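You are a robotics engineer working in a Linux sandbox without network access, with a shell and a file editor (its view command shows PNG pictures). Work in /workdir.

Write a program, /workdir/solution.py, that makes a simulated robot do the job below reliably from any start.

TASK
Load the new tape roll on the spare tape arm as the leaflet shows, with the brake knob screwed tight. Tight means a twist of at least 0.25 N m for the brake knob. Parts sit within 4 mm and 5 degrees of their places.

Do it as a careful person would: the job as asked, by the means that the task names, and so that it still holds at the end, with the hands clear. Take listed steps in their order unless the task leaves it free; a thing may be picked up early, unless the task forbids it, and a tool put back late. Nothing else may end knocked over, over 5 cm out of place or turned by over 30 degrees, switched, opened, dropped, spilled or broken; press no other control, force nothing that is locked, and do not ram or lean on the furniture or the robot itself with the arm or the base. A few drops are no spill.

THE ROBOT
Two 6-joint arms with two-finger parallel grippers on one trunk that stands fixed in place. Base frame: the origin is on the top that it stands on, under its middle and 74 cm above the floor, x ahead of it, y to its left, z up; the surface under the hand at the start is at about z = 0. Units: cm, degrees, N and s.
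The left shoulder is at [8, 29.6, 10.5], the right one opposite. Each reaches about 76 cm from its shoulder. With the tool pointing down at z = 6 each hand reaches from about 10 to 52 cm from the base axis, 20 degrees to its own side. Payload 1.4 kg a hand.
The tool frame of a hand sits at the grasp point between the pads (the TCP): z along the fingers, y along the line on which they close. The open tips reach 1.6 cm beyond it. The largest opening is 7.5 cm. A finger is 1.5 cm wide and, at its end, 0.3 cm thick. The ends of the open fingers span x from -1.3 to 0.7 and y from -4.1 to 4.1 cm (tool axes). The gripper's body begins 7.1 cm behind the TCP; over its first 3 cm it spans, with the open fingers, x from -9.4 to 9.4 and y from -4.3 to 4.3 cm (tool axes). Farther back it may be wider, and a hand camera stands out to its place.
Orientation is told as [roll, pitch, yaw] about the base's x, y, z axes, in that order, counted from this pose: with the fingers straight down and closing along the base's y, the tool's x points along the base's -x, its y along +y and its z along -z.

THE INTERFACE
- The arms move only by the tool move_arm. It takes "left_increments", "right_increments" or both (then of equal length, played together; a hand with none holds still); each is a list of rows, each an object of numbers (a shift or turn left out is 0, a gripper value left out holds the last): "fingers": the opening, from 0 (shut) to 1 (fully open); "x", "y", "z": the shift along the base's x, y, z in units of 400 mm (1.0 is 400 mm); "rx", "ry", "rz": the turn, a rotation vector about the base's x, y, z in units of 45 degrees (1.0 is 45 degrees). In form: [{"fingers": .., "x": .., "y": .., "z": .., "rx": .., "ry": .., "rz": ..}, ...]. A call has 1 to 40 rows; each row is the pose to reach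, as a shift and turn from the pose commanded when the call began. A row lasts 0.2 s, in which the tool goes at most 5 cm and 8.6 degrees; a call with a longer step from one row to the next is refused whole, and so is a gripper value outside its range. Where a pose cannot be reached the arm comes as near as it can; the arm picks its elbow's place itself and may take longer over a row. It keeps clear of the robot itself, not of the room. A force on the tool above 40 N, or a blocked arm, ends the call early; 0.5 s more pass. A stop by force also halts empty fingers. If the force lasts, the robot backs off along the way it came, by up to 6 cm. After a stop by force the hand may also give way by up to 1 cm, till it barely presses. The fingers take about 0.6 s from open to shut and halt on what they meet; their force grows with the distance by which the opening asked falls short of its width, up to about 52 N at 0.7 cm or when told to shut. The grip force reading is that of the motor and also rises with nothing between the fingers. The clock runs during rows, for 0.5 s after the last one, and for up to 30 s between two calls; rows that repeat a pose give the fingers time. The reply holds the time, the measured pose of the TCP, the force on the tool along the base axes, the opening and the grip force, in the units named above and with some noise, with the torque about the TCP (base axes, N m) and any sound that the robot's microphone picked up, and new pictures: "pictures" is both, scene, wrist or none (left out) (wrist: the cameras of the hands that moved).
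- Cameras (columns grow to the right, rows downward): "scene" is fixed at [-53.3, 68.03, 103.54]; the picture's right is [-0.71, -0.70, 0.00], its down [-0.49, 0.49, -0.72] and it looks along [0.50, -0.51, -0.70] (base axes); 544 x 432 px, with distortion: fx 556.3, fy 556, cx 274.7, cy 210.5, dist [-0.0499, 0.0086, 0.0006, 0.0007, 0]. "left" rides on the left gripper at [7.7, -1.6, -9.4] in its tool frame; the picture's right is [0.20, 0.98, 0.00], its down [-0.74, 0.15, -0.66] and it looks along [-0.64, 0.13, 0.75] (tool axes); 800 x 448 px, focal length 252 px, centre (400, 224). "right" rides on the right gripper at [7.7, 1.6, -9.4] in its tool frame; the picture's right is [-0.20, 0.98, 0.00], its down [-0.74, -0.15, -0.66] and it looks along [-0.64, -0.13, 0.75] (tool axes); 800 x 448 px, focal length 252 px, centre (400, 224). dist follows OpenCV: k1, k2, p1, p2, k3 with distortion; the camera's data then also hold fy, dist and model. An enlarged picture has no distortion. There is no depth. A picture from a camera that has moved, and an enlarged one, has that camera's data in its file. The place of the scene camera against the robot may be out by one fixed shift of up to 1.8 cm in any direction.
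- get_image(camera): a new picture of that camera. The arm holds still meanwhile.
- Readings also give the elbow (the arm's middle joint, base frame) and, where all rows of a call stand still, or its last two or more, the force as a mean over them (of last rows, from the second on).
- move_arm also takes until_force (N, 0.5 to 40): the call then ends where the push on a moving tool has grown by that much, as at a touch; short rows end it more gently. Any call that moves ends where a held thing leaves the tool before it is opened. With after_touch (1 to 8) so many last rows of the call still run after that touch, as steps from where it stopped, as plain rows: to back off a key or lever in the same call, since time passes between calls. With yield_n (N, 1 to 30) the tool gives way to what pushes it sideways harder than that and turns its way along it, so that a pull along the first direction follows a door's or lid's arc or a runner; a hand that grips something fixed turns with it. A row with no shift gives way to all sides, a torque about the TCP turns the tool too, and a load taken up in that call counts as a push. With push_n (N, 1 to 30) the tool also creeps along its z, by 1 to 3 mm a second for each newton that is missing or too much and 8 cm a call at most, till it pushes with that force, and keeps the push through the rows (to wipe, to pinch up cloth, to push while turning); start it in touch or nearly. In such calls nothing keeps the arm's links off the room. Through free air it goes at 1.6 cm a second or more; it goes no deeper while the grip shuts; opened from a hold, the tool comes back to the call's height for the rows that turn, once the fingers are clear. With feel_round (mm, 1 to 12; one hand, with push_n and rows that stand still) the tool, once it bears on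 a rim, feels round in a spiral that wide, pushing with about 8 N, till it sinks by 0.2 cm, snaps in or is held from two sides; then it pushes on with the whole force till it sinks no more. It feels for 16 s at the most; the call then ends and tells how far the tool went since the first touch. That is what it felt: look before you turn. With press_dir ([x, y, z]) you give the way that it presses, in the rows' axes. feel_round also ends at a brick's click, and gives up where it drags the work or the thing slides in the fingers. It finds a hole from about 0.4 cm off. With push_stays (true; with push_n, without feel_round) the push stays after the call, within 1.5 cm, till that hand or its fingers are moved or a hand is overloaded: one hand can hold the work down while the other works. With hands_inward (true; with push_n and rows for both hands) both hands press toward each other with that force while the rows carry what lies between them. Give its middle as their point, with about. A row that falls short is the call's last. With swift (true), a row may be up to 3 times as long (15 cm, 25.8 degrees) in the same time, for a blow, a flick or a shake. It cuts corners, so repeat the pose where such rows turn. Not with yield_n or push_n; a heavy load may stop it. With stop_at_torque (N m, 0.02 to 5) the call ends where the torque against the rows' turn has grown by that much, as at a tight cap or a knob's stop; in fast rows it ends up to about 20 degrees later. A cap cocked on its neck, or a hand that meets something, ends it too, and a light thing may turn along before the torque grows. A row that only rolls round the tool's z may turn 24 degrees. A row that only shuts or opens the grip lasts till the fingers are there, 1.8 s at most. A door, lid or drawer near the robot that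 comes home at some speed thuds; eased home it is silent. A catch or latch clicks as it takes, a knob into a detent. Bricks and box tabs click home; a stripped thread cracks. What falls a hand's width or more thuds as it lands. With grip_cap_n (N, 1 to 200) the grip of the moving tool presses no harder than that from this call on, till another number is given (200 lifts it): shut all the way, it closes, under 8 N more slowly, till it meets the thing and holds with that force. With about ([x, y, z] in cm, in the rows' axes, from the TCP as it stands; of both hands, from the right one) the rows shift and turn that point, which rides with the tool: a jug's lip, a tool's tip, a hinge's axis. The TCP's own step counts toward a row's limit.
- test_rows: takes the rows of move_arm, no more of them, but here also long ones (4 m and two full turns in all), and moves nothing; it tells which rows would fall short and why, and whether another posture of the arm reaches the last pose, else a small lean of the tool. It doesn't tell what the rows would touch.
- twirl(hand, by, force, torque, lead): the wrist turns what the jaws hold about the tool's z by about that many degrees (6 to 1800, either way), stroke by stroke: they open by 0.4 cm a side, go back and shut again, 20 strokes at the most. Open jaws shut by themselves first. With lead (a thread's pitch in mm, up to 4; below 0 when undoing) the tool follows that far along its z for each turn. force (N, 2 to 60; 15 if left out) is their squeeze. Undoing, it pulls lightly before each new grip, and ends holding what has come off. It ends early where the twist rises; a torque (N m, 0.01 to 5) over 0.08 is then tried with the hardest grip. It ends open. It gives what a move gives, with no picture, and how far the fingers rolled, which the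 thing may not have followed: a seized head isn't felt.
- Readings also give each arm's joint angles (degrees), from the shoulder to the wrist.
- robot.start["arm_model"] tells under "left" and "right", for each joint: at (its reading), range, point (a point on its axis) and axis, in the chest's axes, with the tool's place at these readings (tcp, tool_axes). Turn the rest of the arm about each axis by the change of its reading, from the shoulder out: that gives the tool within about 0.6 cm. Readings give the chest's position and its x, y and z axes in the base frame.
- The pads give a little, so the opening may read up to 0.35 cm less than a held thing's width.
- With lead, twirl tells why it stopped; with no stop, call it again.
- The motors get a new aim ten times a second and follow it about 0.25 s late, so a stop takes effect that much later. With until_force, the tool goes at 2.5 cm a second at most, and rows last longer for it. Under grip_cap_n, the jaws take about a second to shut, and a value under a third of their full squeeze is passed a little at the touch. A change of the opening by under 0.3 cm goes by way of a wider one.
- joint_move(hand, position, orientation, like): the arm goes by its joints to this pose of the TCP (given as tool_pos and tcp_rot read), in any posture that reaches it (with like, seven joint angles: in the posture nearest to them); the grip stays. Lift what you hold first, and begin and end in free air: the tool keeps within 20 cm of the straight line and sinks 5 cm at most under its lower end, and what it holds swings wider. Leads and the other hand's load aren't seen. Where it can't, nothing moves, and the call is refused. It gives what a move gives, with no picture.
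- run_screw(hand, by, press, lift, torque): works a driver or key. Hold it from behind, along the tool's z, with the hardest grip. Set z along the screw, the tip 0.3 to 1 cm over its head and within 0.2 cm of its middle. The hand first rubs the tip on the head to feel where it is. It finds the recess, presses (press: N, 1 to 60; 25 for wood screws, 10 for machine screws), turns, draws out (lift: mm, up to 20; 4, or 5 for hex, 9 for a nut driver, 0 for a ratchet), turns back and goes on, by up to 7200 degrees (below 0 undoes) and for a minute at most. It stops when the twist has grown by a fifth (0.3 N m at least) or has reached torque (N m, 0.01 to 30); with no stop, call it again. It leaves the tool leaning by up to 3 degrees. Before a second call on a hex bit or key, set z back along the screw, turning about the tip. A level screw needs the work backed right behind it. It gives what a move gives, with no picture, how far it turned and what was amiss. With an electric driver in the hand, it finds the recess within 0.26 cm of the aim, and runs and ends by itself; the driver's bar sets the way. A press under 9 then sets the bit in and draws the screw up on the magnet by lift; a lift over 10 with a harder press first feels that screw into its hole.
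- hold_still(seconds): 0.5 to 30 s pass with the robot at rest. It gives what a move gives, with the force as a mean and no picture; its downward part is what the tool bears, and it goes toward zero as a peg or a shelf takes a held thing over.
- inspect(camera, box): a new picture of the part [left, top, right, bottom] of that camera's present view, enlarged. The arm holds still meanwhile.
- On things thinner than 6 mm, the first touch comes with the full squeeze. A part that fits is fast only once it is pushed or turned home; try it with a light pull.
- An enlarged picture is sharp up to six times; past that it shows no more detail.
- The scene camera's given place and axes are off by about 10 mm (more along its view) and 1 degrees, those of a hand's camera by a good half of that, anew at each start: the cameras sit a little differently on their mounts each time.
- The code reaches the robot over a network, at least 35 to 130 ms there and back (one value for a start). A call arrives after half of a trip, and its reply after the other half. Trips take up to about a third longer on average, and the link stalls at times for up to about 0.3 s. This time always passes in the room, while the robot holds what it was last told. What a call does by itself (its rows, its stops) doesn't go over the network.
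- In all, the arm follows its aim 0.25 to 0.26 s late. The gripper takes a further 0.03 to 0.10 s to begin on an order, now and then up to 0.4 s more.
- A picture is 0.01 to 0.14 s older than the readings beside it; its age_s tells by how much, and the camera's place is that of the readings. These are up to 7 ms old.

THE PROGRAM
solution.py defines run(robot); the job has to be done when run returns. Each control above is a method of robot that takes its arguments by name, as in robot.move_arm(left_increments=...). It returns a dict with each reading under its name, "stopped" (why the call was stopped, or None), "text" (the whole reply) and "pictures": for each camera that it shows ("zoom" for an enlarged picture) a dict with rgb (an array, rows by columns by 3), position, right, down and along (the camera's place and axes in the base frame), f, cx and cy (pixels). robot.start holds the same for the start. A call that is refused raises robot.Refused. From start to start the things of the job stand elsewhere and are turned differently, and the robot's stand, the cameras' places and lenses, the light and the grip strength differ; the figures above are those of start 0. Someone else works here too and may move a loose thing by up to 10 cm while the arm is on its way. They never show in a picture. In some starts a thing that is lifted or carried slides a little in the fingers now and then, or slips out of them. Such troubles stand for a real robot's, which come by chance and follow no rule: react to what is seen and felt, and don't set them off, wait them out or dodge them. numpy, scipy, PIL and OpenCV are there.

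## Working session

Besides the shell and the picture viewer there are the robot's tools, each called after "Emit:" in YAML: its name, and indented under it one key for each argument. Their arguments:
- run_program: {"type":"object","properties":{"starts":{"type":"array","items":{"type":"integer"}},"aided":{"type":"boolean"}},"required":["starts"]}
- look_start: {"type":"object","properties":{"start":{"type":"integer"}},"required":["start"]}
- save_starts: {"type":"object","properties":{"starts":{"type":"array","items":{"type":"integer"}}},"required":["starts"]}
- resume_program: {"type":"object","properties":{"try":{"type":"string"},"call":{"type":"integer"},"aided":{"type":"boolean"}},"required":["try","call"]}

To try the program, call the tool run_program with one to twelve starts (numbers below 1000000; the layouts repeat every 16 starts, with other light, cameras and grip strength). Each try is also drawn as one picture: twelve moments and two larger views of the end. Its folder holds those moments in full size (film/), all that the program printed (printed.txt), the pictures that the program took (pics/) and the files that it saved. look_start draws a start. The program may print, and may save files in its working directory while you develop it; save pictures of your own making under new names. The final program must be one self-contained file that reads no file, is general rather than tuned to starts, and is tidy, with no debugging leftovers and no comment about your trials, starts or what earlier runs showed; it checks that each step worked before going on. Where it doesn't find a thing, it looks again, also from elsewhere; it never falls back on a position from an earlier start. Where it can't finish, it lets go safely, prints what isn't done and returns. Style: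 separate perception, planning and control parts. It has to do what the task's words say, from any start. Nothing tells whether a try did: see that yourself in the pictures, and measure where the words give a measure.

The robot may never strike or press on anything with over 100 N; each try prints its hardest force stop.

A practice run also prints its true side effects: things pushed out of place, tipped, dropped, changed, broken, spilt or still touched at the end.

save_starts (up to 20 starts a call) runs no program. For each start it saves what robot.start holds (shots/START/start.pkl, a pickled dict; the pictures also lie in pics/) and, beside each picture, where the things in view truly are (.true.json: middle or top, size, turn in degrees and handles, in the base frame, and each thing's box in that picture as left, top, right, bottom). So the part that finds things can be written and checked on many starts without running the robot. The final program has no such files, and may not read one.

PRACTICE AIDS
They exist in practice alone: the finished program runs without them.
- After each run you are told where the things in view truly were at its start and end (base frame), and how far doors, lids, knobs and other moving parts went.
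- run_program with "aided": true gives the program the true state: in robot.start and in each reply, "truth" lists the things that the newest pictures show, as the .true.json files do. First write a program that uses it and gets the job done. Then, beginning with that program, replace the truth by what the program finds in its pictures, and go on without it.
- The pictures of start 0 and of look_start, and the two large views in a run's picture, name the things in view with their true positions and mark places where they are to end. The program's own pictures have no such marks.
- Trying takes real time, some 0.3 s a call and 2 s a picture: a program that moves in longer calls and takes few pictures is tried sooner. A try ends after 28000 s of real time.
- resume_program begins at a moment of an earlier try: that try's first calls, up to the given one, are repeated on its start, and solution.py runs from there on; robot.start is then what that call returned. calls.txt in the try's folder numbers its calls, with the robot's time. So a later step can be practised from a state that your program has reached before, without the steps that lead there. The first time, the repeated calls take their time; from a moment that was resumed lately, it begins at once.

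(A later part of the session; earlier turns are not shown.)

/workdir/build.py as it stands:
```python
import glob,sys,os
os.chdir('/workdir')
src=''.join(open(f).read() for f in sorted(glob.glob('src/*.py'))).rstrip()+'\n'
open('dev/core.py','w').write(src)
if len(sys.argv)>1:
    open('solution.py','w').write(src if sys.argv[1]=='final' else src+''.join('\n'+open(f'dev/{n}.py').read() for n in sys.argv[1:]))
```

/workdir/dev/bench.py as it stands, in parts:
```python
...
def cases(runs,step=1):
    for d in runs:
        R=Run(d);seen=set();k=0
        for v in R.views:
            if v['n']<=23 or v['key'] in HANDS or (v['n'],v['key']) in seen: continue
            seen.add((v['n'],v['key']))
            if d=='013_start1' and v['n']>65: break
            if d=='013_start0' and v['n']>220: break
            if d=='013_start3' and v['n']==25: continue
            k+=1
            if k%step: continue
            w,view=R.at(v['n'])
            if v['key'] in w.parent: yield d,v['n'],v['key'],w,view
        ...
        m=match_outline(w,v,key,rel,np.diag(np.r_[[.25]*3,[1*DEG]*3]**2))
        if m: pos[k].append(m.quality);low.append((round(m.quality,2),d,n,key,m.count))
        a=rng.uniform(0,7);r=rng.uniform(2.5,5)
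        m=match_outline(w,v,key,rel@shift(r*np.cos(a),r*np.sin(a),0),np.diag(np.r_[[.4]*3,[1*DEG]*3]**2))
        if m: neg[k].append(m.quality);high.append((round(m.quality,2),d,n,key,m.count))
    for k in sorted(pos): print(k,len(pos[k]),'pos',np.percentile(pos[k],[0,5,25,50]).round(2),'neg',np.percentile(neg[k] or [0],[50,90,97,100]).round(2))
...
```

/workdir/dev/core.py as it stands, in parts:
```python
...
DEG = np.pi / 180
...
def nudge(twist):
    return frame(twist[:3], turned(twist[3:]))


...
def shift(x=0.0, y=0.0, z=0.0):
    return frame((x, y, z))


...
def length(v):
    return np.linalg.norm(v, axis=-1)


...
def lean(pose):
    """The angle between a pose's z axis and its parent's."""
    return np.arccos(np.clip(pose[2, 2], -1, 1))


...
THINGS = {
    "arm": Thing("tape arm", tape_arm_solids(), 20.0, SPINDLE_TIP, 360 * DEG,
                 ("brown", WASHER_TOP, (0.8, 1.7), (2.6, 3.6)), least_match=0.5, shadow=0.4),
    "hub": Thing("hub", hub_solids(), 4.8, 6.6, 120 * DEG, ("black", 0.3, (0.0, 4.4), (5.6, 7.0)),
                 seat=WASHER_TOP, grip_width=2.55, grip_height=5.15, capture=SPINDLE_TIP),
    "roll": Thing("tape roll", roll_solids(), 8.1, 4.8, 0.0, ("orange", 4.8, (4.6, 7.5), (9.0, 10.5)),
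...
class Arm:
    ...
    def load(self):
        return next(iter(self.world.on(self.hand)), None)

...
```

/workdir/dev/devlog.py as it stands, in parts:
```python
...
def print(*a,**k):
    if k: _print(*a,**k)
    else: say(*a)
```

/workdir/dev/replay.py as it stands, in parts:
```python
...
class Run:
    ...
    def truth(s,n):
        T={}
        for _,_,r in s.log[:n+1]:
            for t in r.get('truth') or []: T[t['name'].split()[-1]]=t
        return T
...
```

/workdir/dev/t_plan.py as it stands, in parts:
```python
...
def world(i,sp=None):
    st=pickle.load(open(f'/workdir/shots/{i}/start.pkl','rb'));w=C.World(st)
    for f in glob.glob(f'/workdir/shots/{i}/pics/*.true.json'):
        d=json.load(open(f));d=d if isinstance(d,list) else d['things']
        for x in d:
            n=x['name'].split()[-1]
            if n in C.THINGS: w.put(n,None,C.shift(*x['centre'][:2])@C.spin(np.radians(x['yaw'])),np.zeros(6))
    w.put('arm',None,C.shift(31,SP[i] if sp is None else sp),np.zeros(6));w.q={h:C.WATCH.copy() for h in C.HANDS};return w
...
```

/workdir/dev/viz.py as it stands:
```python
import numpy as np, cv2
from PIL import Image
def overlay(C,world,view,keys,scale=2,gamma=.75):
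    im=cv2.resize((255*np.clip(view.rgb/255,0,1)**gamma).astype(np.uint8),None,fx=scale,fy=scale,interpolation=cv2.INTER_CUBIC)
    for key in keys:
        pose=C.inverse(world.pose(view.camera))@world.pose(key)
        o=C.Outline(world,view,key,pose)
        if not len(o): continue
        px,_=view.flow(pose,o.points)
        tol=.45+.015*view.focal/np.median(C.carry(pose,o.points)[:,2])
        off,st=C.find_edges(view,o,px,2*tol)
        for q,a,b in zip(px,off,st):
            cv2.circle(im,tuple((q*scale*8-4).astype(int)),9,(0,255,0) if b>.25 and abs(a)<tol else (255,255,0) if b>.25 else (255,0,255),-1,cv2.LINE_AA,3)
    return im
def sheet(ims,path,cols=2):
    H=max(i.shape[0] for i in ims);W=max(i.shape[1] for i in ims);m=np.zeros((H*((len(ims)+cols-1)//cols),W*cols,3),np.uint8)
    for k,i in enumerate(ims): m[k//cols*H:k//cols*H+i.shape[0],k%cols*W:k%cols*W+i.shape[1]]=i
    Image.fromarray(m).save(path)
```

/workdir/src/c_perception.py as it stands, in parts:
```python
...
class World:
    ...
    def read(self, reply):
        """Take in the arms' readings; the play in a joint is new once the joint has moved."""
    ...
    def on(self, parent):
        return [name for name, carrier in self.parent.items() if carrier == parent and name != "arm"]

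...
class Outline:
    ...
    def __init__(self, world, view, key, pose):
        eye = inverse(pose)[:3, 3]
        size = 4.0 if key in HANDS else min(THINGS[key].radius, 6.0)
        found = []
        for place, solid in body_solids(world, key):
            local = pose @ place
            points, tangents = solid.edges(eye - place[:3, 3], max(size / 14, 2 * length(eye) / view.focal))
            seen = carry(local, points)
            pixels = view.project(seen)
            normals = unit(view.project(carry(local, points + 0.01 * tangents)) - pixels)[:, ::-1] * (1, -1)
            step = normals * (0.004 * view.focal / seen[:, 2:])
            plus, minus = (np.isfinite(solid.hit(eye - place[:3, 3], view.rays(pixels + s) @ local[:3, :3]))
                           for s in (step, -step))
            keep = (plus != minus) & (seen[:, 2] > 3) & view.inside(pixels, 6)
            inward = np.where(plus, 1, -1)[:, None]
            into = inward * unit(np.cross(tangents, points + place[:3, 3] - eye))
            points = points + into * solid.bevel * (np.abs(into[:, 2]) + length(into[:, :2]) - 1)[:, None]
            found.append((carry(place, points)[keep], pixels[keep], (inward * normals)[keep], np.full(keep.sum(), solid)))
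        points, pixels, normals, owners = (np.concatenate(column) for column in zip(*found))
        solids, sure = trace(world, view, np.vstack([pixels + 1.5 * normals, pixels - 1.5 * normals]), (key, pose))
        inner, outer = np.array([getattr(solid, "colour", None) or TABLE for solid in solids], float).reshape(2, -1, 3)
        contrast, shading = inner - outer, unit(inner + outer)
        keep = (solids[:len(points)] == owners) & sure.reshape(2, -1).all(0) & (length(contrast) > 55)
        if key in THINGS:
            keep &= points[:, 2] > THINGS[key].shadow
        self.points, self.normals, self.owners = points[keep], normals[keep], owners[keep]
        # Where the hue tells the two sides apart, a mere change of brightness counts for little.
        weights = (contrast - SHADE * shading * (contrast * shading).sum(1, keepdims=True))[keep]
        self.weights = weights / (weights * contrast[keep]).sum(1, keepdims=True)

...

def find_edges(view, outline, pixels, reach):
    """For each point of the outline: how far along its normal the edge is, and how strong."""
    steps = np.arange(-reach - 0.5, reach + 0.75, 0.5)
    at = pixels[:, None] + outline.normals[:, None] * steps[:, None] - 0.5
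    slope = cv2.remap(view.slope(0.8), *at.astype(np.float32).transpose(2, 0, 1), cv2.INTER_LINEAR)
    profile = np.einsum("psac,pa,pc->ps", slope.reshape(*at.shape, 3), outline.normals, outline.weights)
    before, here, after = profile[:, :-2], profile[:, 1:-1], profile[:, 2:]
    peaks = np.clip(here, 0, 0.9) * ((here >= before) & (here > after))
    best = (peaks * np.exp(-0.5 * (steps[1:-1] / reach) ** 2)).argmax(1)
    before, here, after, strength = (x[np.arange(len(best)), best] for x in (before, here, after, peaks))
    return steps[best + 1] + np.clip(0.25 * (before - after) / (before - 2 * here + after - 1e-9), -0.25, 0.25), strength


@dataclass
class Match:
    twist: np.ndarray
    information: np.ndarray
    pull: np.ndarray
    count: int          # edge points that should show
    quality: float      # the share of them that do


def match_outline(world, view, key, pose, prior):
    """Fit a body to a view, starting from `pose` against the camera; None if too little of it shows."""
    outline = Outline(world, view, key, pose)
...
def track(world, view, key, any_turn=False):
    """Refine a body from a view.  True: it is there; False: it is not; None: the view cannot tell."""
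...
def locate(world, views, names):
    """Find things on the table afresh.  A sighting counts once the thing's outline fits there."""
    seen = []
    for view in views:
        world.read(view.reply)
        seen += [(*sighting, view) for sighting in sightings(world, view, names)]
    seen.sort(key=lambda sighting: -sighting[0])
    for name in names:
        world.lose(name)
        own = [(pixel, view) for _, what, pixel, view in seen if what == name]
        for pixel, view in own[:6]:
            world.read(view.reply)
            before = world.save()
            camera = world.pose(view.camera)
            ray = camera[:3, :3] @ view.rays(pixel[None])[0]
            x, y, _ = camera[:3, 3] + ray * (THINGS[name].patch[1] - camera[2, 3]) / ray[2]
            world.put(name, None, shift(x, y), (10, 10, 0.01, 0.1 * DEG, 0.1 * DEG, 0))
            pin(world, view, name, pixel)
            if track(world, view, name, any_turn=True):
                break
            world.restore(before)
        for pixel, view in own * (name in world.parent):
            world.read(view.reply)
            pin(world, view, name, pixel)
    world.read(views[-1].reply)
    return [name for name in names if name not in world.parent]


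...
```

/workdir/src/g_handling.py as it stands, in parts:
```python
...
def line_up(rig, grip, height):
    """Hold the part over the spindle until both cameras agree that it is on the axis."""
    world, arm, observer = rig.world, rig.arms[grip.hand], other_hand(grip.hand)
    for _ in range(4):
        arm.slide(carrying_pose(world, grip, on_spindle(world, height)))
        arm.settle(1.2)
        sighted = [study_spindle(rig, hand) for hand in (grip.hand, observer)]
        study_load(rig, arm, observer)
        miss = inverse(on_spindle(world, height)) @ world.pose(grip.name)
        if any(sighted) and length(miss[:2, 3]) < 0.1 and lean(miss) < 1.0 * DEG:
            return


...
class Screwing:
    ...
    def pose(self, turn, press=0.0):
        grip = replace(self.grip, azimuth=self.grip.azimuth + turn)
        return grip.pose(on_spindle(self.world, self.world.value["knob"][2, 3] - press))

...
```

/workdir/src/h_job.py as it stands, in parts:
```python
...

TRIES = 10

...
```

View /workdir/tmp/a.png

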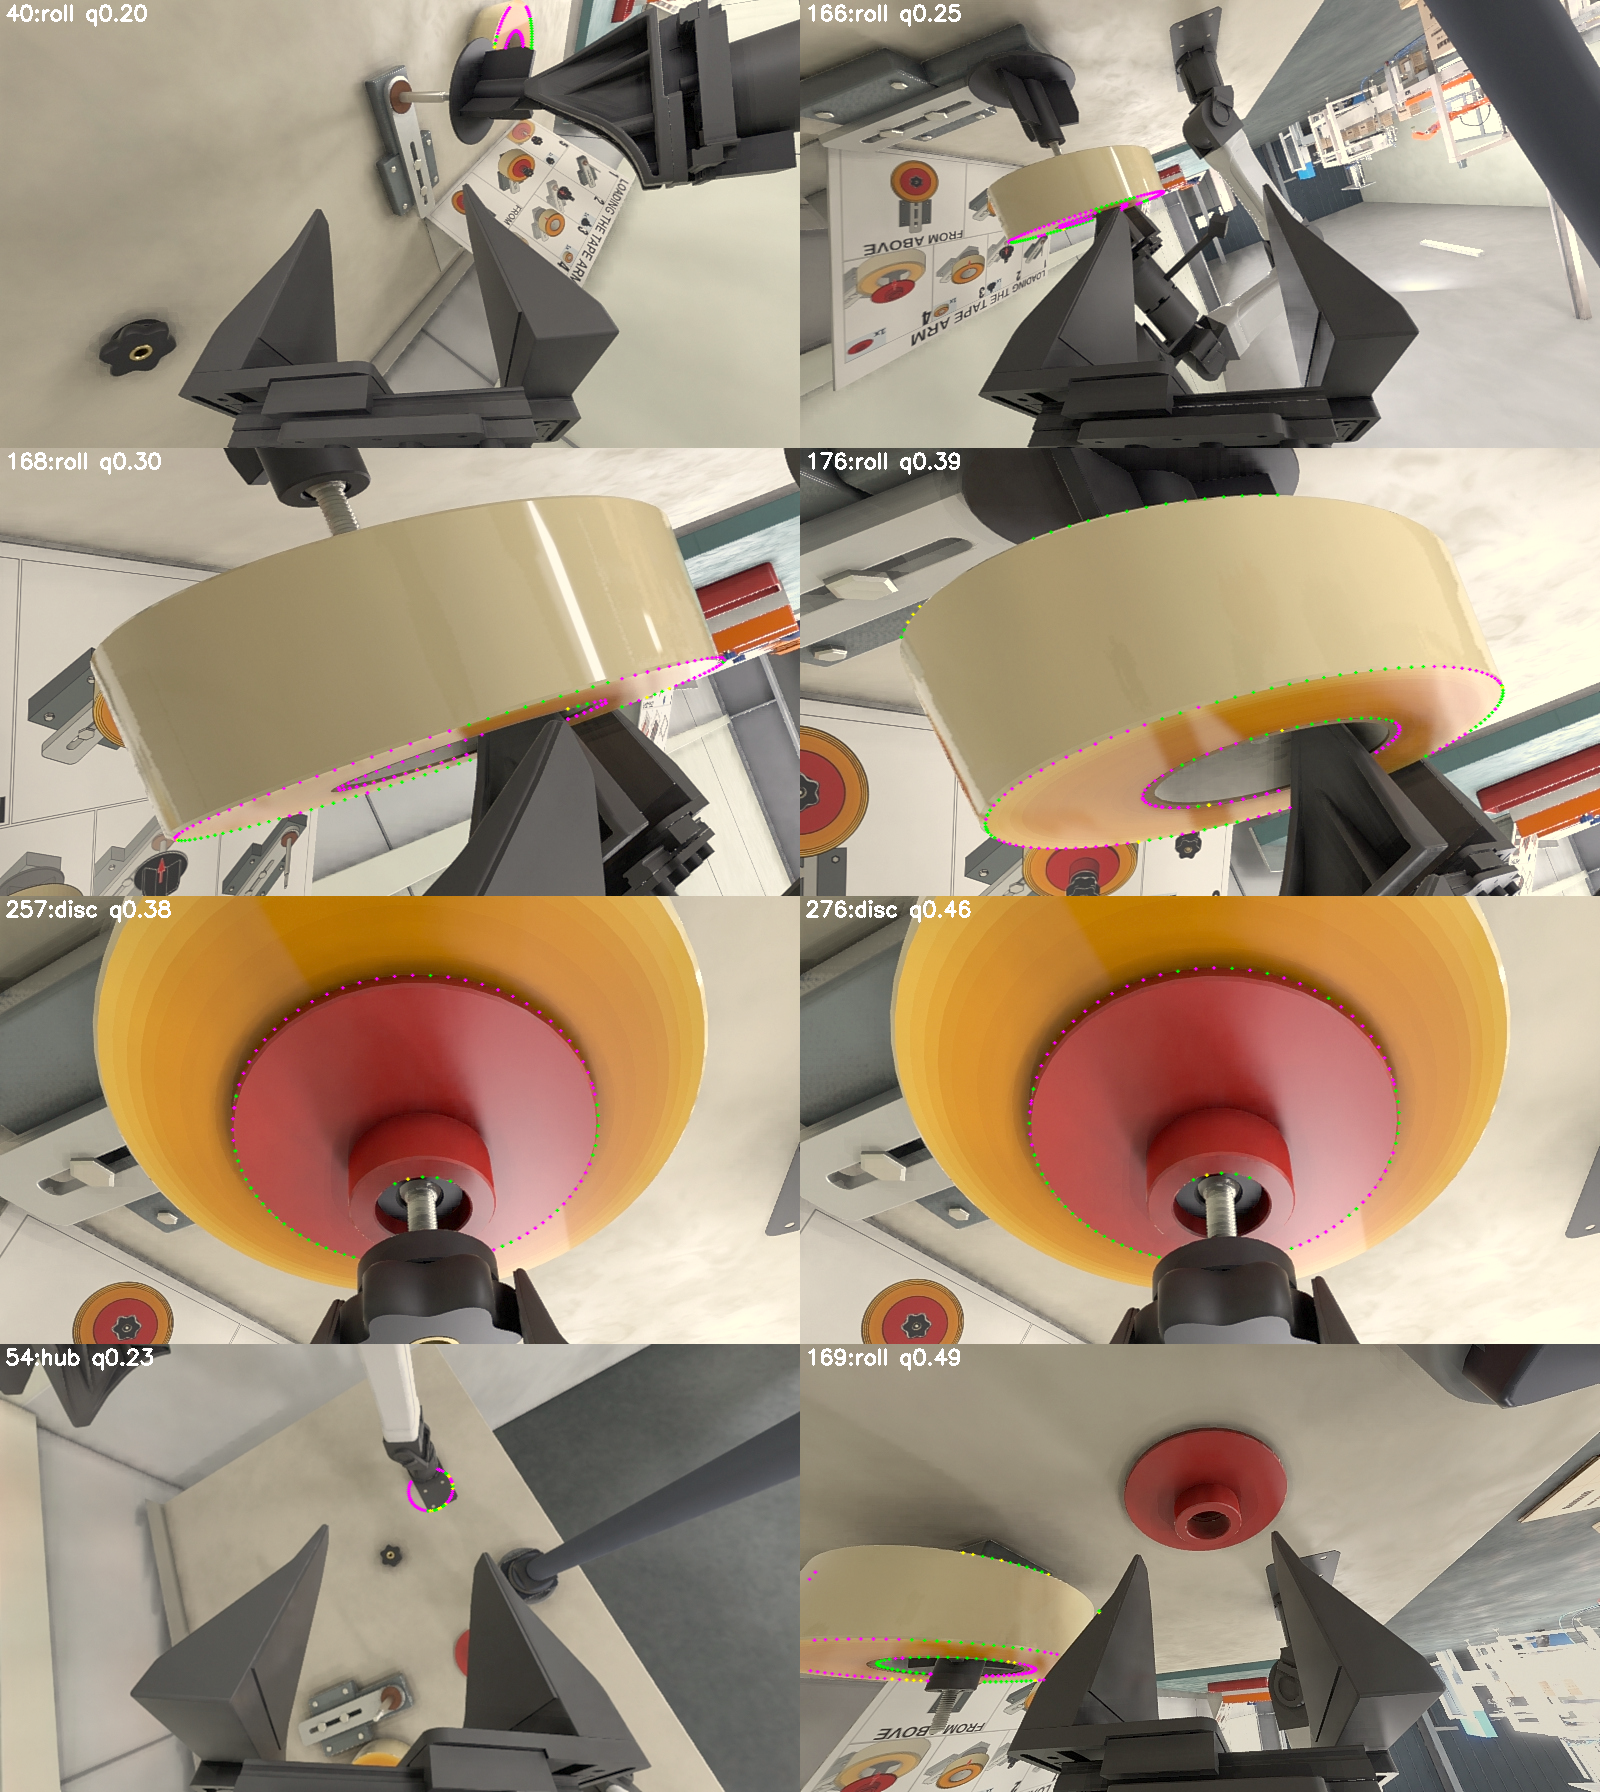

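```bash
cd /workdir && export OMP_NUM_THREADS=1 && cp -r src tmp/src_013 && python - <<'E'
import re
p='/workdir/src/c_perception.py';s=open(p).read()
old=s[s.index('def find_edges'):s.index('@dataclass\nclass Match')]
new='''def find_edges(view, outline, pixels, reach):
    """For each point of the outline: how far along its normal the edge is, and how strong.

    Sheen and shadow change colours, so any sharp edge counts; one of the expected colours counts more.
    """
    steps = np.arange(-reach - 0.5, reach + 0.75, 0.5)
    at = pixels[:, None] + outline.normals[:, None] * steps[:, None] - 0.5
    slope = cv2.remap(view.slope(BLUR), *at.astype(np.float32).transpose(2, 0, 1), cv2.INTER_LINEAR)
    across, along = (np.einsum("psac,pa->psc", slope.reshape(*at.shape, 3), direction)
                     for direction in (outline.normals, outline.normals[:, ::-1]* (1, -1)))
    expected = np.einsum("psc,pc->ps", across, outline.weights)
    plain = 0.5 * np.tanh(np.maximum(length(across) - 2 * length(along), 0) / PLAIN)
    profile = np.maximum(expected, plain * (expected > AGAINST))
    before, here, after = profile[:, :-2], profile[:, 1:-1], profile[:, 2:]
    peaks = np.clip(here, 0, 0.9) * ((here >= before) & (here > after))
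    best = (peaks * np.exp(-0.5 * (steps[1:-1] / reach) ** 2)).argmax(1)
    before, here, after, strength = (x[np.arange(len(best)), best] for x in (before, here, after, peaks))
    return steps[best + 1] + np.clip(0.25 * (before - after) / (before - 2 * here + after - 1e-9), -0.25, 0.25), strength


BLUR, PLAIN, AGAINST, LEAST_CONTRAST = 0.8, 30, -0.2, 55


'''
s=s.replace(old,new).replace('length(contrast) > 55','length(contrast) > LEAST_CONTRAST')
open(p,'w').write(s)
p='/workdir/dev/bench.py';s=open(p).read()
s=s.replace("        if m: neg[k]","        if m and length((shift(r*np.cos(a),r*np.sin(a),0)@nudge(m.twist))[:3,3])>2: neg[k]")
s=s.replace("d=='013_start3' and v['n']==25","d=='013_start3' and v['n'] in (25,54)").replace("round(m.quality,2)","float(round(m.quality,2))")
s=s.replace("if m: pos[k].append(m.quality);","if m: tw[d,n,key]=m.twist;pos[k].append(m.quality);").replace("low=[];","low=[];tw={};")
s+='''    import os
    if not os.path.exists('/workdir/tmp/tw.pkl'): pickle.dump(tw,open('/workdir/tmp/tw.pkl','wb'))
    t0=pickle.load(open('/workdir/tmp/tw.pkl','rb'))
    for key in THINGS:
        e=np.array([np.abs(tw[k]-t0[k]) for k in tw if k in t0 and k[2]==key]);print(key,np.percentile(length(e[:,:3]),[50,90,100]).round(3),np.degrees(np.percentile(length(e[:,3:5]),[50,90,100])).round(2))
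'''
open(p,'w').write(s)
E
python build.py; R=013_start0,013_start1,013_start2,013_start3; rm -f tmp/tw.pkl
(python dev/bench.py $R 1 "PLAIN=1e9" > tmp/b0.txt; python dev/bench.py $R 1 "PLAIN=20" > tmp/b2.txt) & (sleep 20; python dev/bench.py $R 1 "PLAIN=30" > tmp/b1.txt;  python dev/bench.py $R 1 "PLAIN=20;BLUR=1.1;LEAST_CONTRAST=25" > tmp/b3.txt); wait; tail -n 30 tmp/b[0-3].txt
```

```text
==> tmp/b0.txt <==
('arm', 'wide') 39 pos [0.47 0.5  0.57 0.7 ] neg [0.31 0.48 0.78 0.85]
('arm', 'zoom') 33 pos [0.32 0.4  0.58 0.76] neg [0.29 0.59 0.69 0.82]
('disc', 'wide') 32 pos [0.72 0.75 0.81 0.86] neg [0.06 0.39 0.68 0.96]
('disc', 'zoom') 50 pos [0.39 0.51 0.75 0.82] neg [0.08 0.2  0.3  0.44]
('hub', 'wide') 32 pos [0.4  0.59 0.8  0.91] neg [0.09 0.17 0.22 0.27]
('hub', 'zoom') 44 pos [0.63 0.68 0.83 0.9 ] neg [0.1  0.17 0.2  0.21]
('knob', 'wide') 28 pos [0.49 0.66 0.81 0.84] neg [0.09 0.26 0.39 0.5 ]
('knob', 'zoom') 49 pos [0.49 0.64 0.72 0.77] neg [0.08 0.2  0.32 0.4 ]
('roll', 'wide') 29 pos [0.2  0.34 0.7  0.85] neg [0.05 0.37 0.39 0.39]
('roll', 'zoom') 75 pos [0.3  0.49 0.58 0.77] neg [0.06 0.23 0.29 0.34]
[(0.2, '013_start2', 40, 'roll', 64), (0.26, '013_start2', 166, 'roll', 147), (0.3, '013_start2', 168, 'roll', 165), (0.3, '013_start2', 170, 'roll', 165), (0.39, '013_start2', 176, 'roll', 201), (0.39, '013_start2', 257, 'disc', 82), (0.4, '013_start2', 215, 'hub', 39), (0.41, '013_start2', 182, 'roll', 201), (0.43, '013_start2', 270, 'disc', 88), (0.44, '013_start2', 276, 'disc', 83), (0.46, '013_start3', 169, 'roll', 146), (0.49, '013_start0', 94, 'knob', 58)]
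[(0.96, '013_start0', 25, 'disc', 56), (0.85, '013_start2', 237, 'arm', 46), (0.82, '013_start2', 174, 'arm', 54), (0.77, '013_start2', 166, 'arm', 112), (0.65, '013_start0', 45, 'arm', 65), (0.6, '013_start0', 100, 'arm', 90), (0.59, '013_start2', 276, 'arm', 64), (0.59, '013_start0', 213, 'disc', 67), (0.58, '013_start3', 80, 'arm', 103), (0.57, '013_start0', 106, 'arm', 92), (0.56, '013_start2', 257, 'arm', 65), (0.52, '013_start2', 95, 'arm', 54)]
arm [0. 0. 0.] [0. 0. 0.]
hub [0. 0. 0.] [0. 0. 0.]
roll [0. 0. 0.] [0. 0. 0.]
disc [0. 0. 0.] [0. 0. 0.]
knob [0. 0. 0.] [0. 0. 0.]

==> tmp/b1.txt <==
('arm', 'wide') 39 pos [0.53 0.55 0.63 0.71] neg [0.32 0.53 0.78 0.85]
('arm', 'zoom') 33 pos [0.32 0.39 0.6  0.81] neg [0.33 0.61 0.68 0.82]
('disc', 'wide') 32 pos [0.7  0.78 0.89 0.91] neg [0.11 0.38 0.69 0.96]
('disc', 'zoom') 50 pos [0.76 0.85 0.89 0.91] neg [0.12 0.25 0.34 0.39]
('hub', 'wide') 32 pos [0.45 0.62 0.84 0.91] neg [0.11 0.21 0.3  0.36]
('hub', 'zoom') 44 pos [0.63 0.68 0.83 0.9 ] neg [0.11 0.19 0.22 0.24]
('knob', 'wide') 28 pos [0.48 0.76 0.81 0.84] neg [0.1  0.26 0.43 0.57]
('knob', 'zoom') 49 pos [0.57 0.72 0.77 0.8 ] neg [0.12 0.26 0.33 0.37]
('roll', 'wide') 29 pos [0.65 0.67 0.82 0.88] neg [0.14 0.41 0.61 0.74]
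('roll', 'zoom') 75 pos [0.71 0.81 0.84 0.89] neg [0.1  0.3  0.36 0.37]
[(0.45, '013_start2', 215, 'hub', 38), (0.48, '013_start0', 94, 'knob', 58), (0.57, '013_start0', 218, 'knob', 142), (0.59, '013_start0', 207, 'hub', 39), (0.62, '013_start0', 199, 'knob', 142), (0.63, '013_start0', 100, 'hub', 46), (0.63, '013_start0', 118, 'hub', 48), (0.65, '013_start0', 94, 'hub', 99), (0.65, '013_start2', 166, 'roll', 150), (0.65, '013_start3', 184, 'hub', 37), (0.67, '013_start3', 56, 'roll', 103), (0.68, '013_start0', 112, 'hub', 48)]
[(0.96, '013_start0', 25, 'disc', 56), (0.85, '013_start2', 237, 'arm', 46), (0.82, '013_start2', 174, 'arm', 54), (0.78, '013_start2', 166, 'arm', 113), (0.74, '013_start2', 95, 'roll', 170), (0.64, '013_start0', 45, 'arm', 65), (0.62, '013_start0', 100, 'arm', 90), (0.61, '013_start0', 213, 'disc', 67), (0.61, '013_start0', 106, 'arm', 89), (0.59, '013_start2', 276, 'arm', 64), (0.58, '013_start3', 80, 'arm', 103), (0.57, '013_start2', 257, 'arm', 64)]
arm [0.016 0.1   0.227] [0.05 0.29 0.64]
hub [0.002 0.034 0.274] [0.01 0.15 0.84]
roll [0.017 0.103 0.582] [0.05 0.36 1.57]
disc [0.023 0.077 0.746] [0.13 0.5  1.59]
knob [0.006 0.027 0.074] [0.09 0.2  0.4 ]

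==> tmp/b2.txt <==
('arm', 'wide') 39 pos [0.48 0.56 0.67 0.75] neg [0.36 0.57 0.79 0.85]
('arm', 'zoom') 33 pos [0.46 0.48 0.63 0.85] neg [0.33 0.64 0.68 0.82]
('disc', 'wide') 32 pos [0.69 0.78 0.88 0.91] neg [0.14 0.4  0.69 0.96]
('disc', 'zoom') 50 pos [0.84 0.84 0.88 0.91] neg [0.15 0.28 0.38 0.4 ]
('hub', 'wide') 32 pos [0.5  0.67 0.85 0.91] neg [0.12 0.26 0.37 0.37]
('hub', 'zoom') 44 pos [0.68 0.7  0.84 0.9 ] neg [0.12 0.21 0.24 0.25]
('knob', 'wide') 28 pos [0.48 0.74 0.8  0.84] neg [0.15 0.26 0.41 0.54]
('knob', 'zoom') 49 pos [0.64 0.73 0.78 0.8 ] neg [0.13 0.27 0.32 0.34]
('roll', 'wide') 29 pos [0.64 0.65 0.8  0.87] neg [0.17 0.43 0.62 0.77]
('roll', 'zoom') 75 pos [0.74 0.81 0.84 0.88] neg [0.14 0.34 0.39 0.76]
[(0.48, '013_start0', 94, 'knob', 58), (0.5, '013_start2', 215, 'hub', 38), (0.64, '013_start0', 94, 'roll', 154), (0.64, '013_start0', 218, 'knob', 142), (0.65, '013_start0', 194, 'roll', 96), (0.65, '013_start2', 166, 'roll', 151), (0.66, '013_start3', 56, 'roll', 101), (0.66, '013_start3', 184, 'hub', 37), (0.68, '013_start0', 100, 'hub', 46), (0.68, '013_start0', 199, 'knob', 142), (0.68, '013_start0', 207, 'hub', 36), (0.69, '013_start0', 94, 'hub', 99)]
[(0.96, '013_start0', 25, 'disc', 56), (0.85, '013_start2', 237, 'arm', 46), (0.82, '013_start2', 174, 'arm', 54), (0.78, '013_start2', 166, 'arm', 112), (0.77, '013_start2', 95, 'roll', 170), (0.76, '013_start2', 277, 'roll', 55), (0.64, '013_start0', 106, 'arm', 89), (0.64, '013_start0', 45, 'arm', 65), (0.63, '013_start0', 100, 'arm', 90), (0.6, '013_start2', 276, 'arm', 64), (0.6, '013_start0', 213, 'disc', 67), (0.59, '013_start3', 80, 'arm', 102)]
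arm [0.026 0.115 0.357] [0.06 0.34 0.79]
hub [0.003 0.04  0.293] [0.02 0.17 0.81]
roll [0.018 0.096 0.569] [0.06 0.36 1.6 ]
disc [0.031 0.103 0.56 ] [0.15 0.52 1.93]
knob [0.008 0.033 0.09 ] [0.1  0.24 0.46]

==> tmp/b3.txt <==
('arm', 'wide') 39 pos [0.47 0.54 0.63 0.7 ] neg [0.35 0.54 0.79 0.87]
('arm', 'zoom') 33 pos [0.36 0.45 0.61 0.83] neg [0.33 0.63 0.68 0.8 ]
('disc', 'wide') 32 pos [0.6  0.74 0.89 0.91] neg [0.13 0.4  0.67 0.96]
('disc', 'zoom') 50 pos [0.82 0.84 0.87 0.9 ] neg [0.14 0.27 0.35 0.44]
('hub', 'wide') 32 pos [0.41 0.58 0.77 0.89] neg [0.12 0.36 0.39 0.39]
('hub', 'zoom') 44 pos [0.69 0.7  0.84 0.88] neg [0.11 0.21 0.26 0.36]
('knob', 'wide') 28 pos [0.47 0.69 0.8  0.83] neg [0.14 0.3  0.4  0.53]
('knob', 'zoom') 49 pos [0.65 0.73 0.77 0.79] neg [0.14 0.27 0.33 0.34]
('roll', 'wide') 29 pos [0.59 0.69 0.73 0.79] neg [0.17 0.35 0.54 0.67]
('roll', 'zoom') 75 pos [0.72 0.75 0.8  0.83] neg [0.13 0.32 0.35 0.67]
[(0.41, '013_start2', 215, 'hub', 38), (0.47, '013_start0', 94, 'knob', 58), (0.49, '013_start0', 207, 'hub', 39), (0.59, '013_start3', 56, 'roll', 165), (0.6, '013_start0', 209, 'disc', 97), (0.65, '013_start0', 207, 'disc', 116), (0.65, '013_start0', 218, 'knob', 142), (0.66, '013_start3', 184, 'hub', 37), (0.67, '013_start0', 94, 'hub', 99), (0.67, '013_start0', 199, 'knob', 142), (0.68, '013_start2', 86, 'knob', 33), (0.68, '013_start2', 142, 'hub', 66)]
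[(0.96, '013_start0', 25, 'disc', 56), (0.87, '013_start2', 237, 'arm', 46), (0.8, '013_start2', 174, 'arm', 55), (0.78, '013_start2', 166, 'arm', 112), (0.67, '013_start2', 277, 'roll', 63), (0.67, '013_start1', 25, 'roll', 69), (0.65, '013_start0', 106, 'arm', 91), (0.64, '013_start0', 45, 'arm', 65), (0.62, '013_start0', 100, 'arm', 90), (0.6, '013_start2', 140, 'arm', 220), (0.59, '013_start3', 80, 'arm', 102), (0.59, '013_start2', 276, 'arm', 64)]
arm [0.042 0.104 0.294] [0.15 0.54 0.68]
hub [0.006 0.063 0.287] [0.06 0.34 1.83]
roll [0.026 0.165 0.513] [0.09 0.69 2.4 ]
disc [0.035 0.113 0.518] [0.18 0.53 1.1 ]
knob [0.012 0.042 0.124] [0.11 0.28 0.63]
```

```bash
cd /workdir && export OMP_NUM_THREADS=1 && python - <<'E'
p='/workdir/src/c_perception.py';s=open(p).read()
s=s.replace('BLUR, PLAIN, AGAINST, LEAST_CONTRAST = 0.8, 30, -0.2, 55\n\n\n','').replace('view.slope(BLUR)','view.slope(0.8)').replace('/ PLAIN)','/ 20)').replace('AGAINST','-0.2').replace('LEAST_CONTRAST','55').replace('[:, ::-1]* (1','[:, ::-1] * (1')
open(p,'w').write(s)
E
python build.py; python dev/replay.py 013_start1 tmp/a.png 72 64; ls runs/013_start1/film; python - <<'E'
import sys;sys.path.insert(0,'/workdir/dev')
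from replay import *
R=Run('013_start1');print(R.truth(73)['hub']);print(R.truth(64)['hub'])
for t in R.truth(73).values(): print(t)
E
python mont.py 2>/dev/null | head -3; cat mont.py | head -20
```

```text
00_0s.png
01_17s.png
02_33s.png
03_78s.png
04_97s.png
05_113s.png
06_135s.png
07_151s.png
08_185s.png
09_229s.png
10_258s.png
11_295s.png
{'name': 'ribbed roll hub', 'centre': [26.1, -29.3, 2.8], 'size': [9.6, 9.4, 6.6], 'yaw': -148.0, 'tilt': 119, 'foot_top_z': [-4.3, 9.8]}
{'name': 'ribbed roll hub', 'centre': [23.1, -29.6, 9.2], 'size': [9.6, 9.4, 6.6], 'yaw': -150.0, 'tilt': 1, 'foot_top_z': [5.8, 12.6]}
{'name': 'ribbed roll hub', 'centre': [26.1, -29.3, 2.8], 'size': [9.6, 9.4, 6.6], 'yaw': -148.0, 'tilt': 119, 'foot_top_z': [-4.3, 9.8]}
{'name': 'new sealer tape roll', 'centre': [18.1, 4.7, 2.4], 'size': [16.2, 16.2, 4.8], 'yaw': 111.0, 'tilt': 0, 'foot_top_z': [0.0, 4.8]}
{'name': 'keeper disc', 'centre': [31.1, -52.2, 1.0], 'size': [10.4, 10.1, 2.0], 'yaw': 60.0, 'tilt': 0, 'foot_top_z': [0.0, 2.0]}
{'name': 'brake knob', 'centre': [16.7, -11.2, 1.2], 'size': [4.7, 4.7, 2.3], 'yaw': 129.0, 'tilt': 0, 'foot_top_z': [0.0, 2.3]}
{'name': 'leaflet', 'centre': [52.2, 10.0, 13.3], 'size': [42.0, 19.3, 26.5], 'yaw': -79.0, 'tilt': 0, 'foot_top_z': [0.0, 26.5]}
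import sys
from PIL import Image, ImageDraw
def mont(files, out, cols=3, w=None):
    ims=[Image.open(f).convert('RGB') for f in files]
    if w: ims=[i.resize((w,int(i.height*w/i.width)),Image.LANCZOS) for i in ims]
    W=max(i.width for i in ims);H=max(i.height for i in ims)
    rows=(len(ims)+cols-1)//cols
    m=Image.new('RGB',(W*cols,H*rows))
    for k,i in enumerate(ims):
        ImageDraw.Draw(i).text((3,3),'/'.join(files[k].split('/')[-3:]),fill=(0,255,255))
        m.paste(i,((k%cols)*W,(k//cols)*H))
    m.save(out)
if __name__=='__main__':
    mont(sys.argv[4:],sys.argv[1],int(sys.argv[2]),int(sys.argv[3]) or None)
```

View /workdir/tmp/a.png

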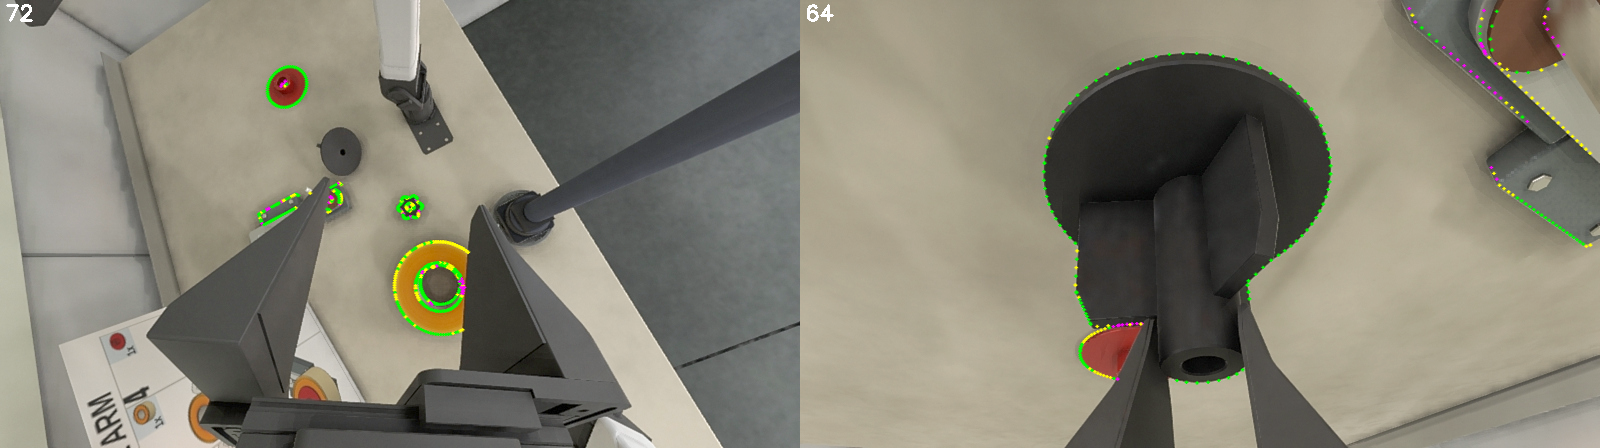

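```bash
cd /workdir && export OMP_NUM_THREADS=1 && python - <<'E'
p='/workdir/src/c_perception.py';s=open(p).read()
s=s.replace("            if track(world, view, name, any_turn=True):\n                break","            if not any(length((world.pose(other) - world.pose(name))[:2, 3]) < THINGS[other].radius\n                       for other in world.on(None) if other != name) and track(world, view, name, any_turn=True):\n                break")
open(p,'w').write(s)
p='/workdir/src/h_job.py';s=open(p).read()
s=s.replace("TRIES = 10","TRIES = 4")
open(p,'w').write(s)
p='/workdir/src/g_handling.py';s=open(p).read()
s=s.replace("length(miss[:2, 3]) < 0.1 and lean(miss) < 1.0 * DEG","length(miss[:2, 3]) < {'roll': 0.25, 'knob': 0.1}.get(grip.name, 0.13) and lean(miss) < 1.2 * DEG")
open(p,'w').write(s)
E
python build.py devlog
```

```text
(no output)
```

Emit:
run_program:
  starts: [4,5,6,7,8,9,10,11,12,13,14,15]
  aided: true

```text
start 4: the program ran to its end; ended at 802 s after 353 calls; force stops 0; side effects: none; picture: runs/014_start4/film.png
truly, at the start (base frame, cm): ribbed roll hub middle [33.3, 15.6, 3.3], turned 15.0 degrees; new sealer tape roll middle [34.4, 36.2, 2.4], turned 37.0 degrees; keeper disc middle [18.8, -18.5, 1.0], turned -4.0 degrees; brake knob middle [27.7, -6.9, 1.2], turned -25.0 degrees; leaflet middle [62.5, 18.9, 13.3], turned -93.0 degrees
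truly, at the end (base frame, cm): ribbed roll hub middle [31.1, 0.0, 6.4], turned -2.0 degrees; new sealer tape roll middle [31.2, 0.0, 5.9], turned -1.0 degrees; keeper disc middle [31.1, 0.0, 9.3], turned 58.0 degrees; brake knob middle [31.0, 0.0, 11.4], turned -53.0 degrees; leaflet middle [62.5, 18.9, 13.3], turned -93.0 degrees
[162] Setback: something has been moved.
[353] Done 0.5123081346985752

start 5: the program ran to its end; ended at 802 s after 336 calls; force stops 0; side effects: none; picture: runs/014_start5/film.png
truly, at the start (base frame, cm): ribbed roll hub middle [21.6, -19.3, 3.3], turned 85.0 degrees; new sealer tape roll middle [29.6, 10.5, 2.4], turned 51.0 degrees; keeper disc middle [34.4, -33.6, 1.0], turned -75.0 degrees; brake knob middle [31.4, -20.1, 1.2], turned -60.0 degrees; leaflet middle [58.5, 18.9, 13.3], turned -91.0 degrees
truly, at the end (base frame, cm): ribbed roll hub middle [31.0, -10.0, 6.4], turned 112.0 degrees; new sealer tape roll middle [31.1, -9.9, 5.9], turned 22.0 degrees; keeper disc middle [31.0, -10.0, 9.3], turned -31.0 degrees; brake knob middle [31.0, -10.0, 11.4], turned -137.0 degrees; leaflet middle [58.5, 18.9, 13.3], turned -91.0 degrees
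[26] Setback: something has been moved.
[336] Done 0.5995733174728936

start 6: the program ran to its end; ended at 709 s after 311 calls; force stops 0; side effects: none; picture: runs/014_start6/film.png
truly, at the start (base frame, cm): ribbed roll hub middle [13.2, -11.1, 3.3], turned 151.0 degrees; new sealer tape roll middle [21.8, 14.0, 2.4], turned 0.0 degrees; keeper disc middle [27.8, -23.3, 1.0], turned 22.0 degrees; brake knob middle [41.0, -13.9, 1.2], turned 61.0 degrees; leaflet middle [53.4, 33.3, 13.3], turned -107.0 degrees
truly, at the end (base frame, cm): ribbed roll hub middle [31.0, 0.0, 6.4], turned -178.0 degrees; new sealer tape roll middle [31.0, 0.1, 5.9], turned -27.0 degrees; keeper disc middle [31.0, 0.1, 9.3], turned 103.0 degrees; brake knob middle [31.0, 0.0, 11.4], turned 53.0 degrees; leaflet middle [53.4, 33.3, 13.3], turned -107.0 degrees
[311] Done 0.5280466563194179

start 7: the program ran to its end; ended at 894 s after 385 calls; force stops 0; side effects: none; picture: runs/014_start7/film.png
truly, at the start (base frame, cm): ribbed roll hub middle [31.5, -39.6, 3.3], turned -93.0 degrees; new sealer tape roll middle [26.7, -2.0, 2.4], turned 42.0 degrees; keeper disc middle [31.9, -53.7, 1.0], turned 72.0 degrees; brake knob middle [19.0, -18.4, 1.2], turned -152.0 degrees; leaflet middle [55.4, 7.2, 13.3], turned -97.0 degrees
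truly, at the end (base frame, cm): ribbed roll hub middle [31.1, -20.0, 6.4], turned -56.0 degrees; new sealer tape roll middle [31.1, -20.0, 5.9], turned 36.0 degrees; keeper disc middle [31.0, -20.0, 9.3], turned 149.0 degrees; brake knob middle [31.0, -20.0, 11.4], turned -35.0 degrees; leaflet middle [55.4, 7.2, 13.3], turned -97.0 degrees
[181] Setback: something has been moved.
[385] Done 0.5624012767039599

start 8: the program ran to its end; ended at 221 s after 95 calls; force stops 0; side effects: none; picture: runs/014_start8/film.png
truly, at the start (base frame, cm): ribbed roll hub middle [29.5, 8.0, 3.3], turned -41.0 degrees; new sealer tape roll middle [25.1, 28.2, 2.4], turned -76.0 degrees; keeper disc middle [24.0, -26.5, 1.0], turned 49.0 degrees; brake knob middle [40.3, -22.2, 1.2], turned 47.0 degrees; leaflet middle [56.5, 9.0, 13.3], turned -89.0 degrees
truly, at the end (base frame, cm): ribbed roll hub middle [22.9, 13.5, 3.3], turned -37.0 degrees; new sealer tape roll middle [25.1, 28.2, 2.4], turned -76.0 degrees; keeper disc middle [24.0, -26.5, 1.0], turned 49.0 degrees; brake knob middle [40.3, -22.2, 1.2], turned 47.0 degrees; leaflet middle [56.5, 9.0, 13.3], turned -89.0 degrees
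[34] Setback: the hub slipped out of the fingers.
[35] While clearing the hands: the left arm stopped: stopped in row 1 (left hand): the held thing left the tool; the commanded pose is now the measured one.
[49] Setback: something has been moved.
[65] Setback: the hub slipped out of the fingers.
[66] While clearing the hands: the left arm stopped: stopped in row 1 (right hand): the held thing left the tool; the commanded pose is now the measured one.
[88] Setback: the hub slipped out of the fingers.
[89] While clearing the hands: the left arm stopped: stopped in row 3 (right hand): the held thing left the tool; the commanded pose is now the measured one.
[95] Not done: hub

start 9: the program ran to its end; ended at 729 s after 317 calls; force stops 0; side effects: none; picture: runs/014_start9/film.png
truly, at the start (base frame, cm): ribbed roll hub middle [19.5, -21.8, 3.3], turned 108.0 degrees; new sealer tape roll middle [34.9, 39.5, 2.4], turned -119.0 degrees; keeper disc middle [37.2, -45.1, 1.0], turned -164.0 degrees; brake knob middle [16.7, 6.3, 1.2], turned -134.0 degrees; leaflet middle [59.7, 30.1, 13.3], turned -91.0 degrees
truly, at the end (base frame, cm): ribbed roll hub middle [31.0, 0.0, 6.4], turned 133.0 degrees; new sealer tape roll middle [31.0, -0.1, 5.9], turned -154.0 degrees; keeper disc middle [31.0, 0.1, 9.3], turned -102.0 degrees; brake knob middle [31.0, 0.0, 11.4], turned 163.0 degrees; leaflet middle [59.7, 30.1, 13.3], turned -91.0 degrees
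[317] Done 0.7048697580195991

start 10: the program ran to its end; ended at 729 s after 315 calls; force stops 0; side effects: none; picture: runs/014_start10/film.png
truly, at the start (base frame, cm): ribbed roll hub middle [18.4, -1.4, 3.3], turned -177.0 degrees; new sealer tape roll middle [31.1, 36.3, 2.4], turned -115.0 degrees; keeper disc middle [18.7, -19.4, 1.0], turned -51.0 degrees; brake knob middle [44.0, -2.7, 1.2], turned 40.0 degrees; leaflet middle [57.7, 37.0, 13.3], turned -97.0 degrees
truly, at the end (base frame, cm): ribbed roll hub middle [31.0, 10.0, 6.4], turned -152.0 degrees; new sealer tape roll middle [31.1, 10.0, 5.9], turned -173.0 degrees; keeper disc middle [31.0, 10.0, 9.3], turned -14.0 degrees; brake knob middle [31.0, 10.0, 11.4], turned 35.0 degrees; leaflet middle [57.7, 37.0, 13.3], turned -97.0 degrees
[315] Done 0.7583062088017198

start 11: the program ran to its end; ended at 898 s after 431 calls; force stops 0; side effects: none; picture: runs/014_start11/film.png
truly, at the start (base frame, cm): ribbed roll hub middle [18.2, -36.4, 3.3], turned -109.0 degrees; new sealer tape roll middle [25.1, 16.8, 2.4], turned -83.0 degrees; keeper disc middle [23.9, -60.0, 1.0], turned -99.0 degrees; brake knob middle [23.2, -4.9, 1.2], turned 34.0 degrees; leaflet middle [49.0, 9.8, 13.3], turned -85.0 degrees
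truly, at the end (base frame, cm): new sealer tape roll middle [21.0, -20.2, 5.9], turned -165.0 degrees; keeper disc middle [21.0, -20.0, 9.3], turned -43.0 degrees; brake knob middle [21.0, -20.0, 11.4], turned 21.0 degrees; leaflet middle [49.0, 9.8, 13.3], turned -85.0 degrees
[34] Setback: the hub slipped out of the fingers.
[35] While clearing the hands: the left arm stopped: stopped in row 1 (right hand): the held thing left the tool; the commanded pose is now the measured one.
[69] Setback: the hub did not come down on the table.
[312] Setback: the left arm cannot reach there.
[431] Done 0.5375087645565871

start 12: the program ran to its end; ended at 761 s after 326 calls; force stops 0; side effects: none; picture: runs/014_start12/film.png
truly, at the start (base frame, cm): ribbed roll hub middle [22.8, -4.9, 3.3], turned -91.0 degrees; new sealer tape roll middle [22.2, 46.6, 2.4], turned -138.0 degrees; keeper disc middle [17.9, 10.4, 1.0], turned -48.0 degrees; brake knob middle [24.1, 26.9, 1.2], turned 166.0 degrees; leaflet middle [55.6, 53.9, 13.3], turned -108.0 degrees
truly, at the end (base frame, cm): ribbed roll hub middle [31.0, 20.0, 6.4], turned -49.0 degrees; new sealer tape roll middle [31.1, 20.0, 5.9], turned 149.0 degrees; keeper disc middle [30.9, 20.0, 9.3], turned -28.0 degrees; brake knob middle [31.0, 20.0, 11.4], turned 159.0 degrees; leaflet middle [55.6, 53.9, 13.3], turned -108.0 degrees
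[326] Done 0.5832557087880701

start 13: the program ran to its end; ended at 829 s after 347 calls; force stops 0; side effects: none; picture: runs/014_start13/film.png
truly, at the start (base frame, cm): ribbed roll hub middle [23.9, -21.1, 3.3], turned -169.0 degrees; new sealer tape roll middle [19.4, 13.7, 2.4], turned -65.0 degrees; keeper disc middle [29.1, -38.6, 1.0], turned -143.0 degrees; brake knob middle [15.6, -7.9, 1.2], turned -167.0 degrees; leaflet middle [58.8, 16.7, 13.3], turned -104.0 degrees
truly, at the end (base frame, cm): ribbed roll hub middle [31.0, -10.0, 6.4], turned -161.0 degrees; new sealer tape roll middle [31.0, -9.9, 5.9], turned -83.0 degrees; keeper disc middle [31.0, -10.0, 9.3], turned -52.0 degrees; brake knob middle [31.0, -10.0, 11.4], turned -174.0 degrees; leaflet middle [58.8, 16.7, 13.3], turned -104.0 degrees
[34] Setback: the hub slipped out of the fingers.
[145] Setback: the keeper disc slipped out of the fingers.
[347] Done 0.5882855231593659

start 14: the program ran to its end; ended at 757 s after 332 calls; force stops 0; side effects: none; picture: runs/014_start14/film.png
truly, at the start (base frame, cm): ribbed roll hub middle [30.2, -34.8, 3.3], turned -122.0 degrees; new sealer tape roll middle [32.6, 7.3, 2.4], turned -169.0 degrees; keeper disc middle [36.8, -57.1, 1.0], turned -105.0 degrees; brake knob middle [21.0, -12.1, 1.2], turned -172.0 degrees; leaflet middle [59.6, 12.5, 13.3], turned -80.0 degrees
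truly, at the end (base frame, cm): ribbed roll hub middle [31.0, -15.0, 6.4], turned -64.0 degrees; new sealer tape roll middle [31.1, -14.9, 5.9], turned 169.0 degrees; keeper disc middle [31.0, -14.9, 9.3], turned -31.0 degrees; brake knob middle [31.0, -15.0, 11.4], turned 128.0 degrees; leaflet middle [59.6, 12.5, 13.3], turned -80.0 degrees
[332] Done 0.5473782588433624

start 15: the program ran to its end; ended at 760 s after 351 calls; force stops 0; side effects: none; picture: runs/014_start15/film.png
truly, at the start (base frame, cm): ribbed roll hub middle [20.9, 9.8, 3.3], turned -111.0 degrees; new sealer tape roll middle [31.9, 26.7, 2.4], turned -3.0 degrees; keeper disc middle [28.3, -33.5, 1.0], turned 99.0 degrees; brake knob middle [19.7, -5.7, 1.2], turned -133.0 degrees; leaflet middle [59.8, 30.6, 13.3], turned -85.0 degrees
truly, at the end (base frame, cm): new sealer tape roll middle [31.1, -0.1, 5.9], turned -29.0 degrees; keeper disc middle [31.0, 0.0, 9.3], turned -167.0 degrees; brake knob middle [31.0, 0.0, 11.4], turned -166.0 degrees; leaflet middle [59.8, 30.6, 13.3], turned -85.0 degrees
[151] Setback: something has been moved.
[351] Done 0.548322805169108
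```

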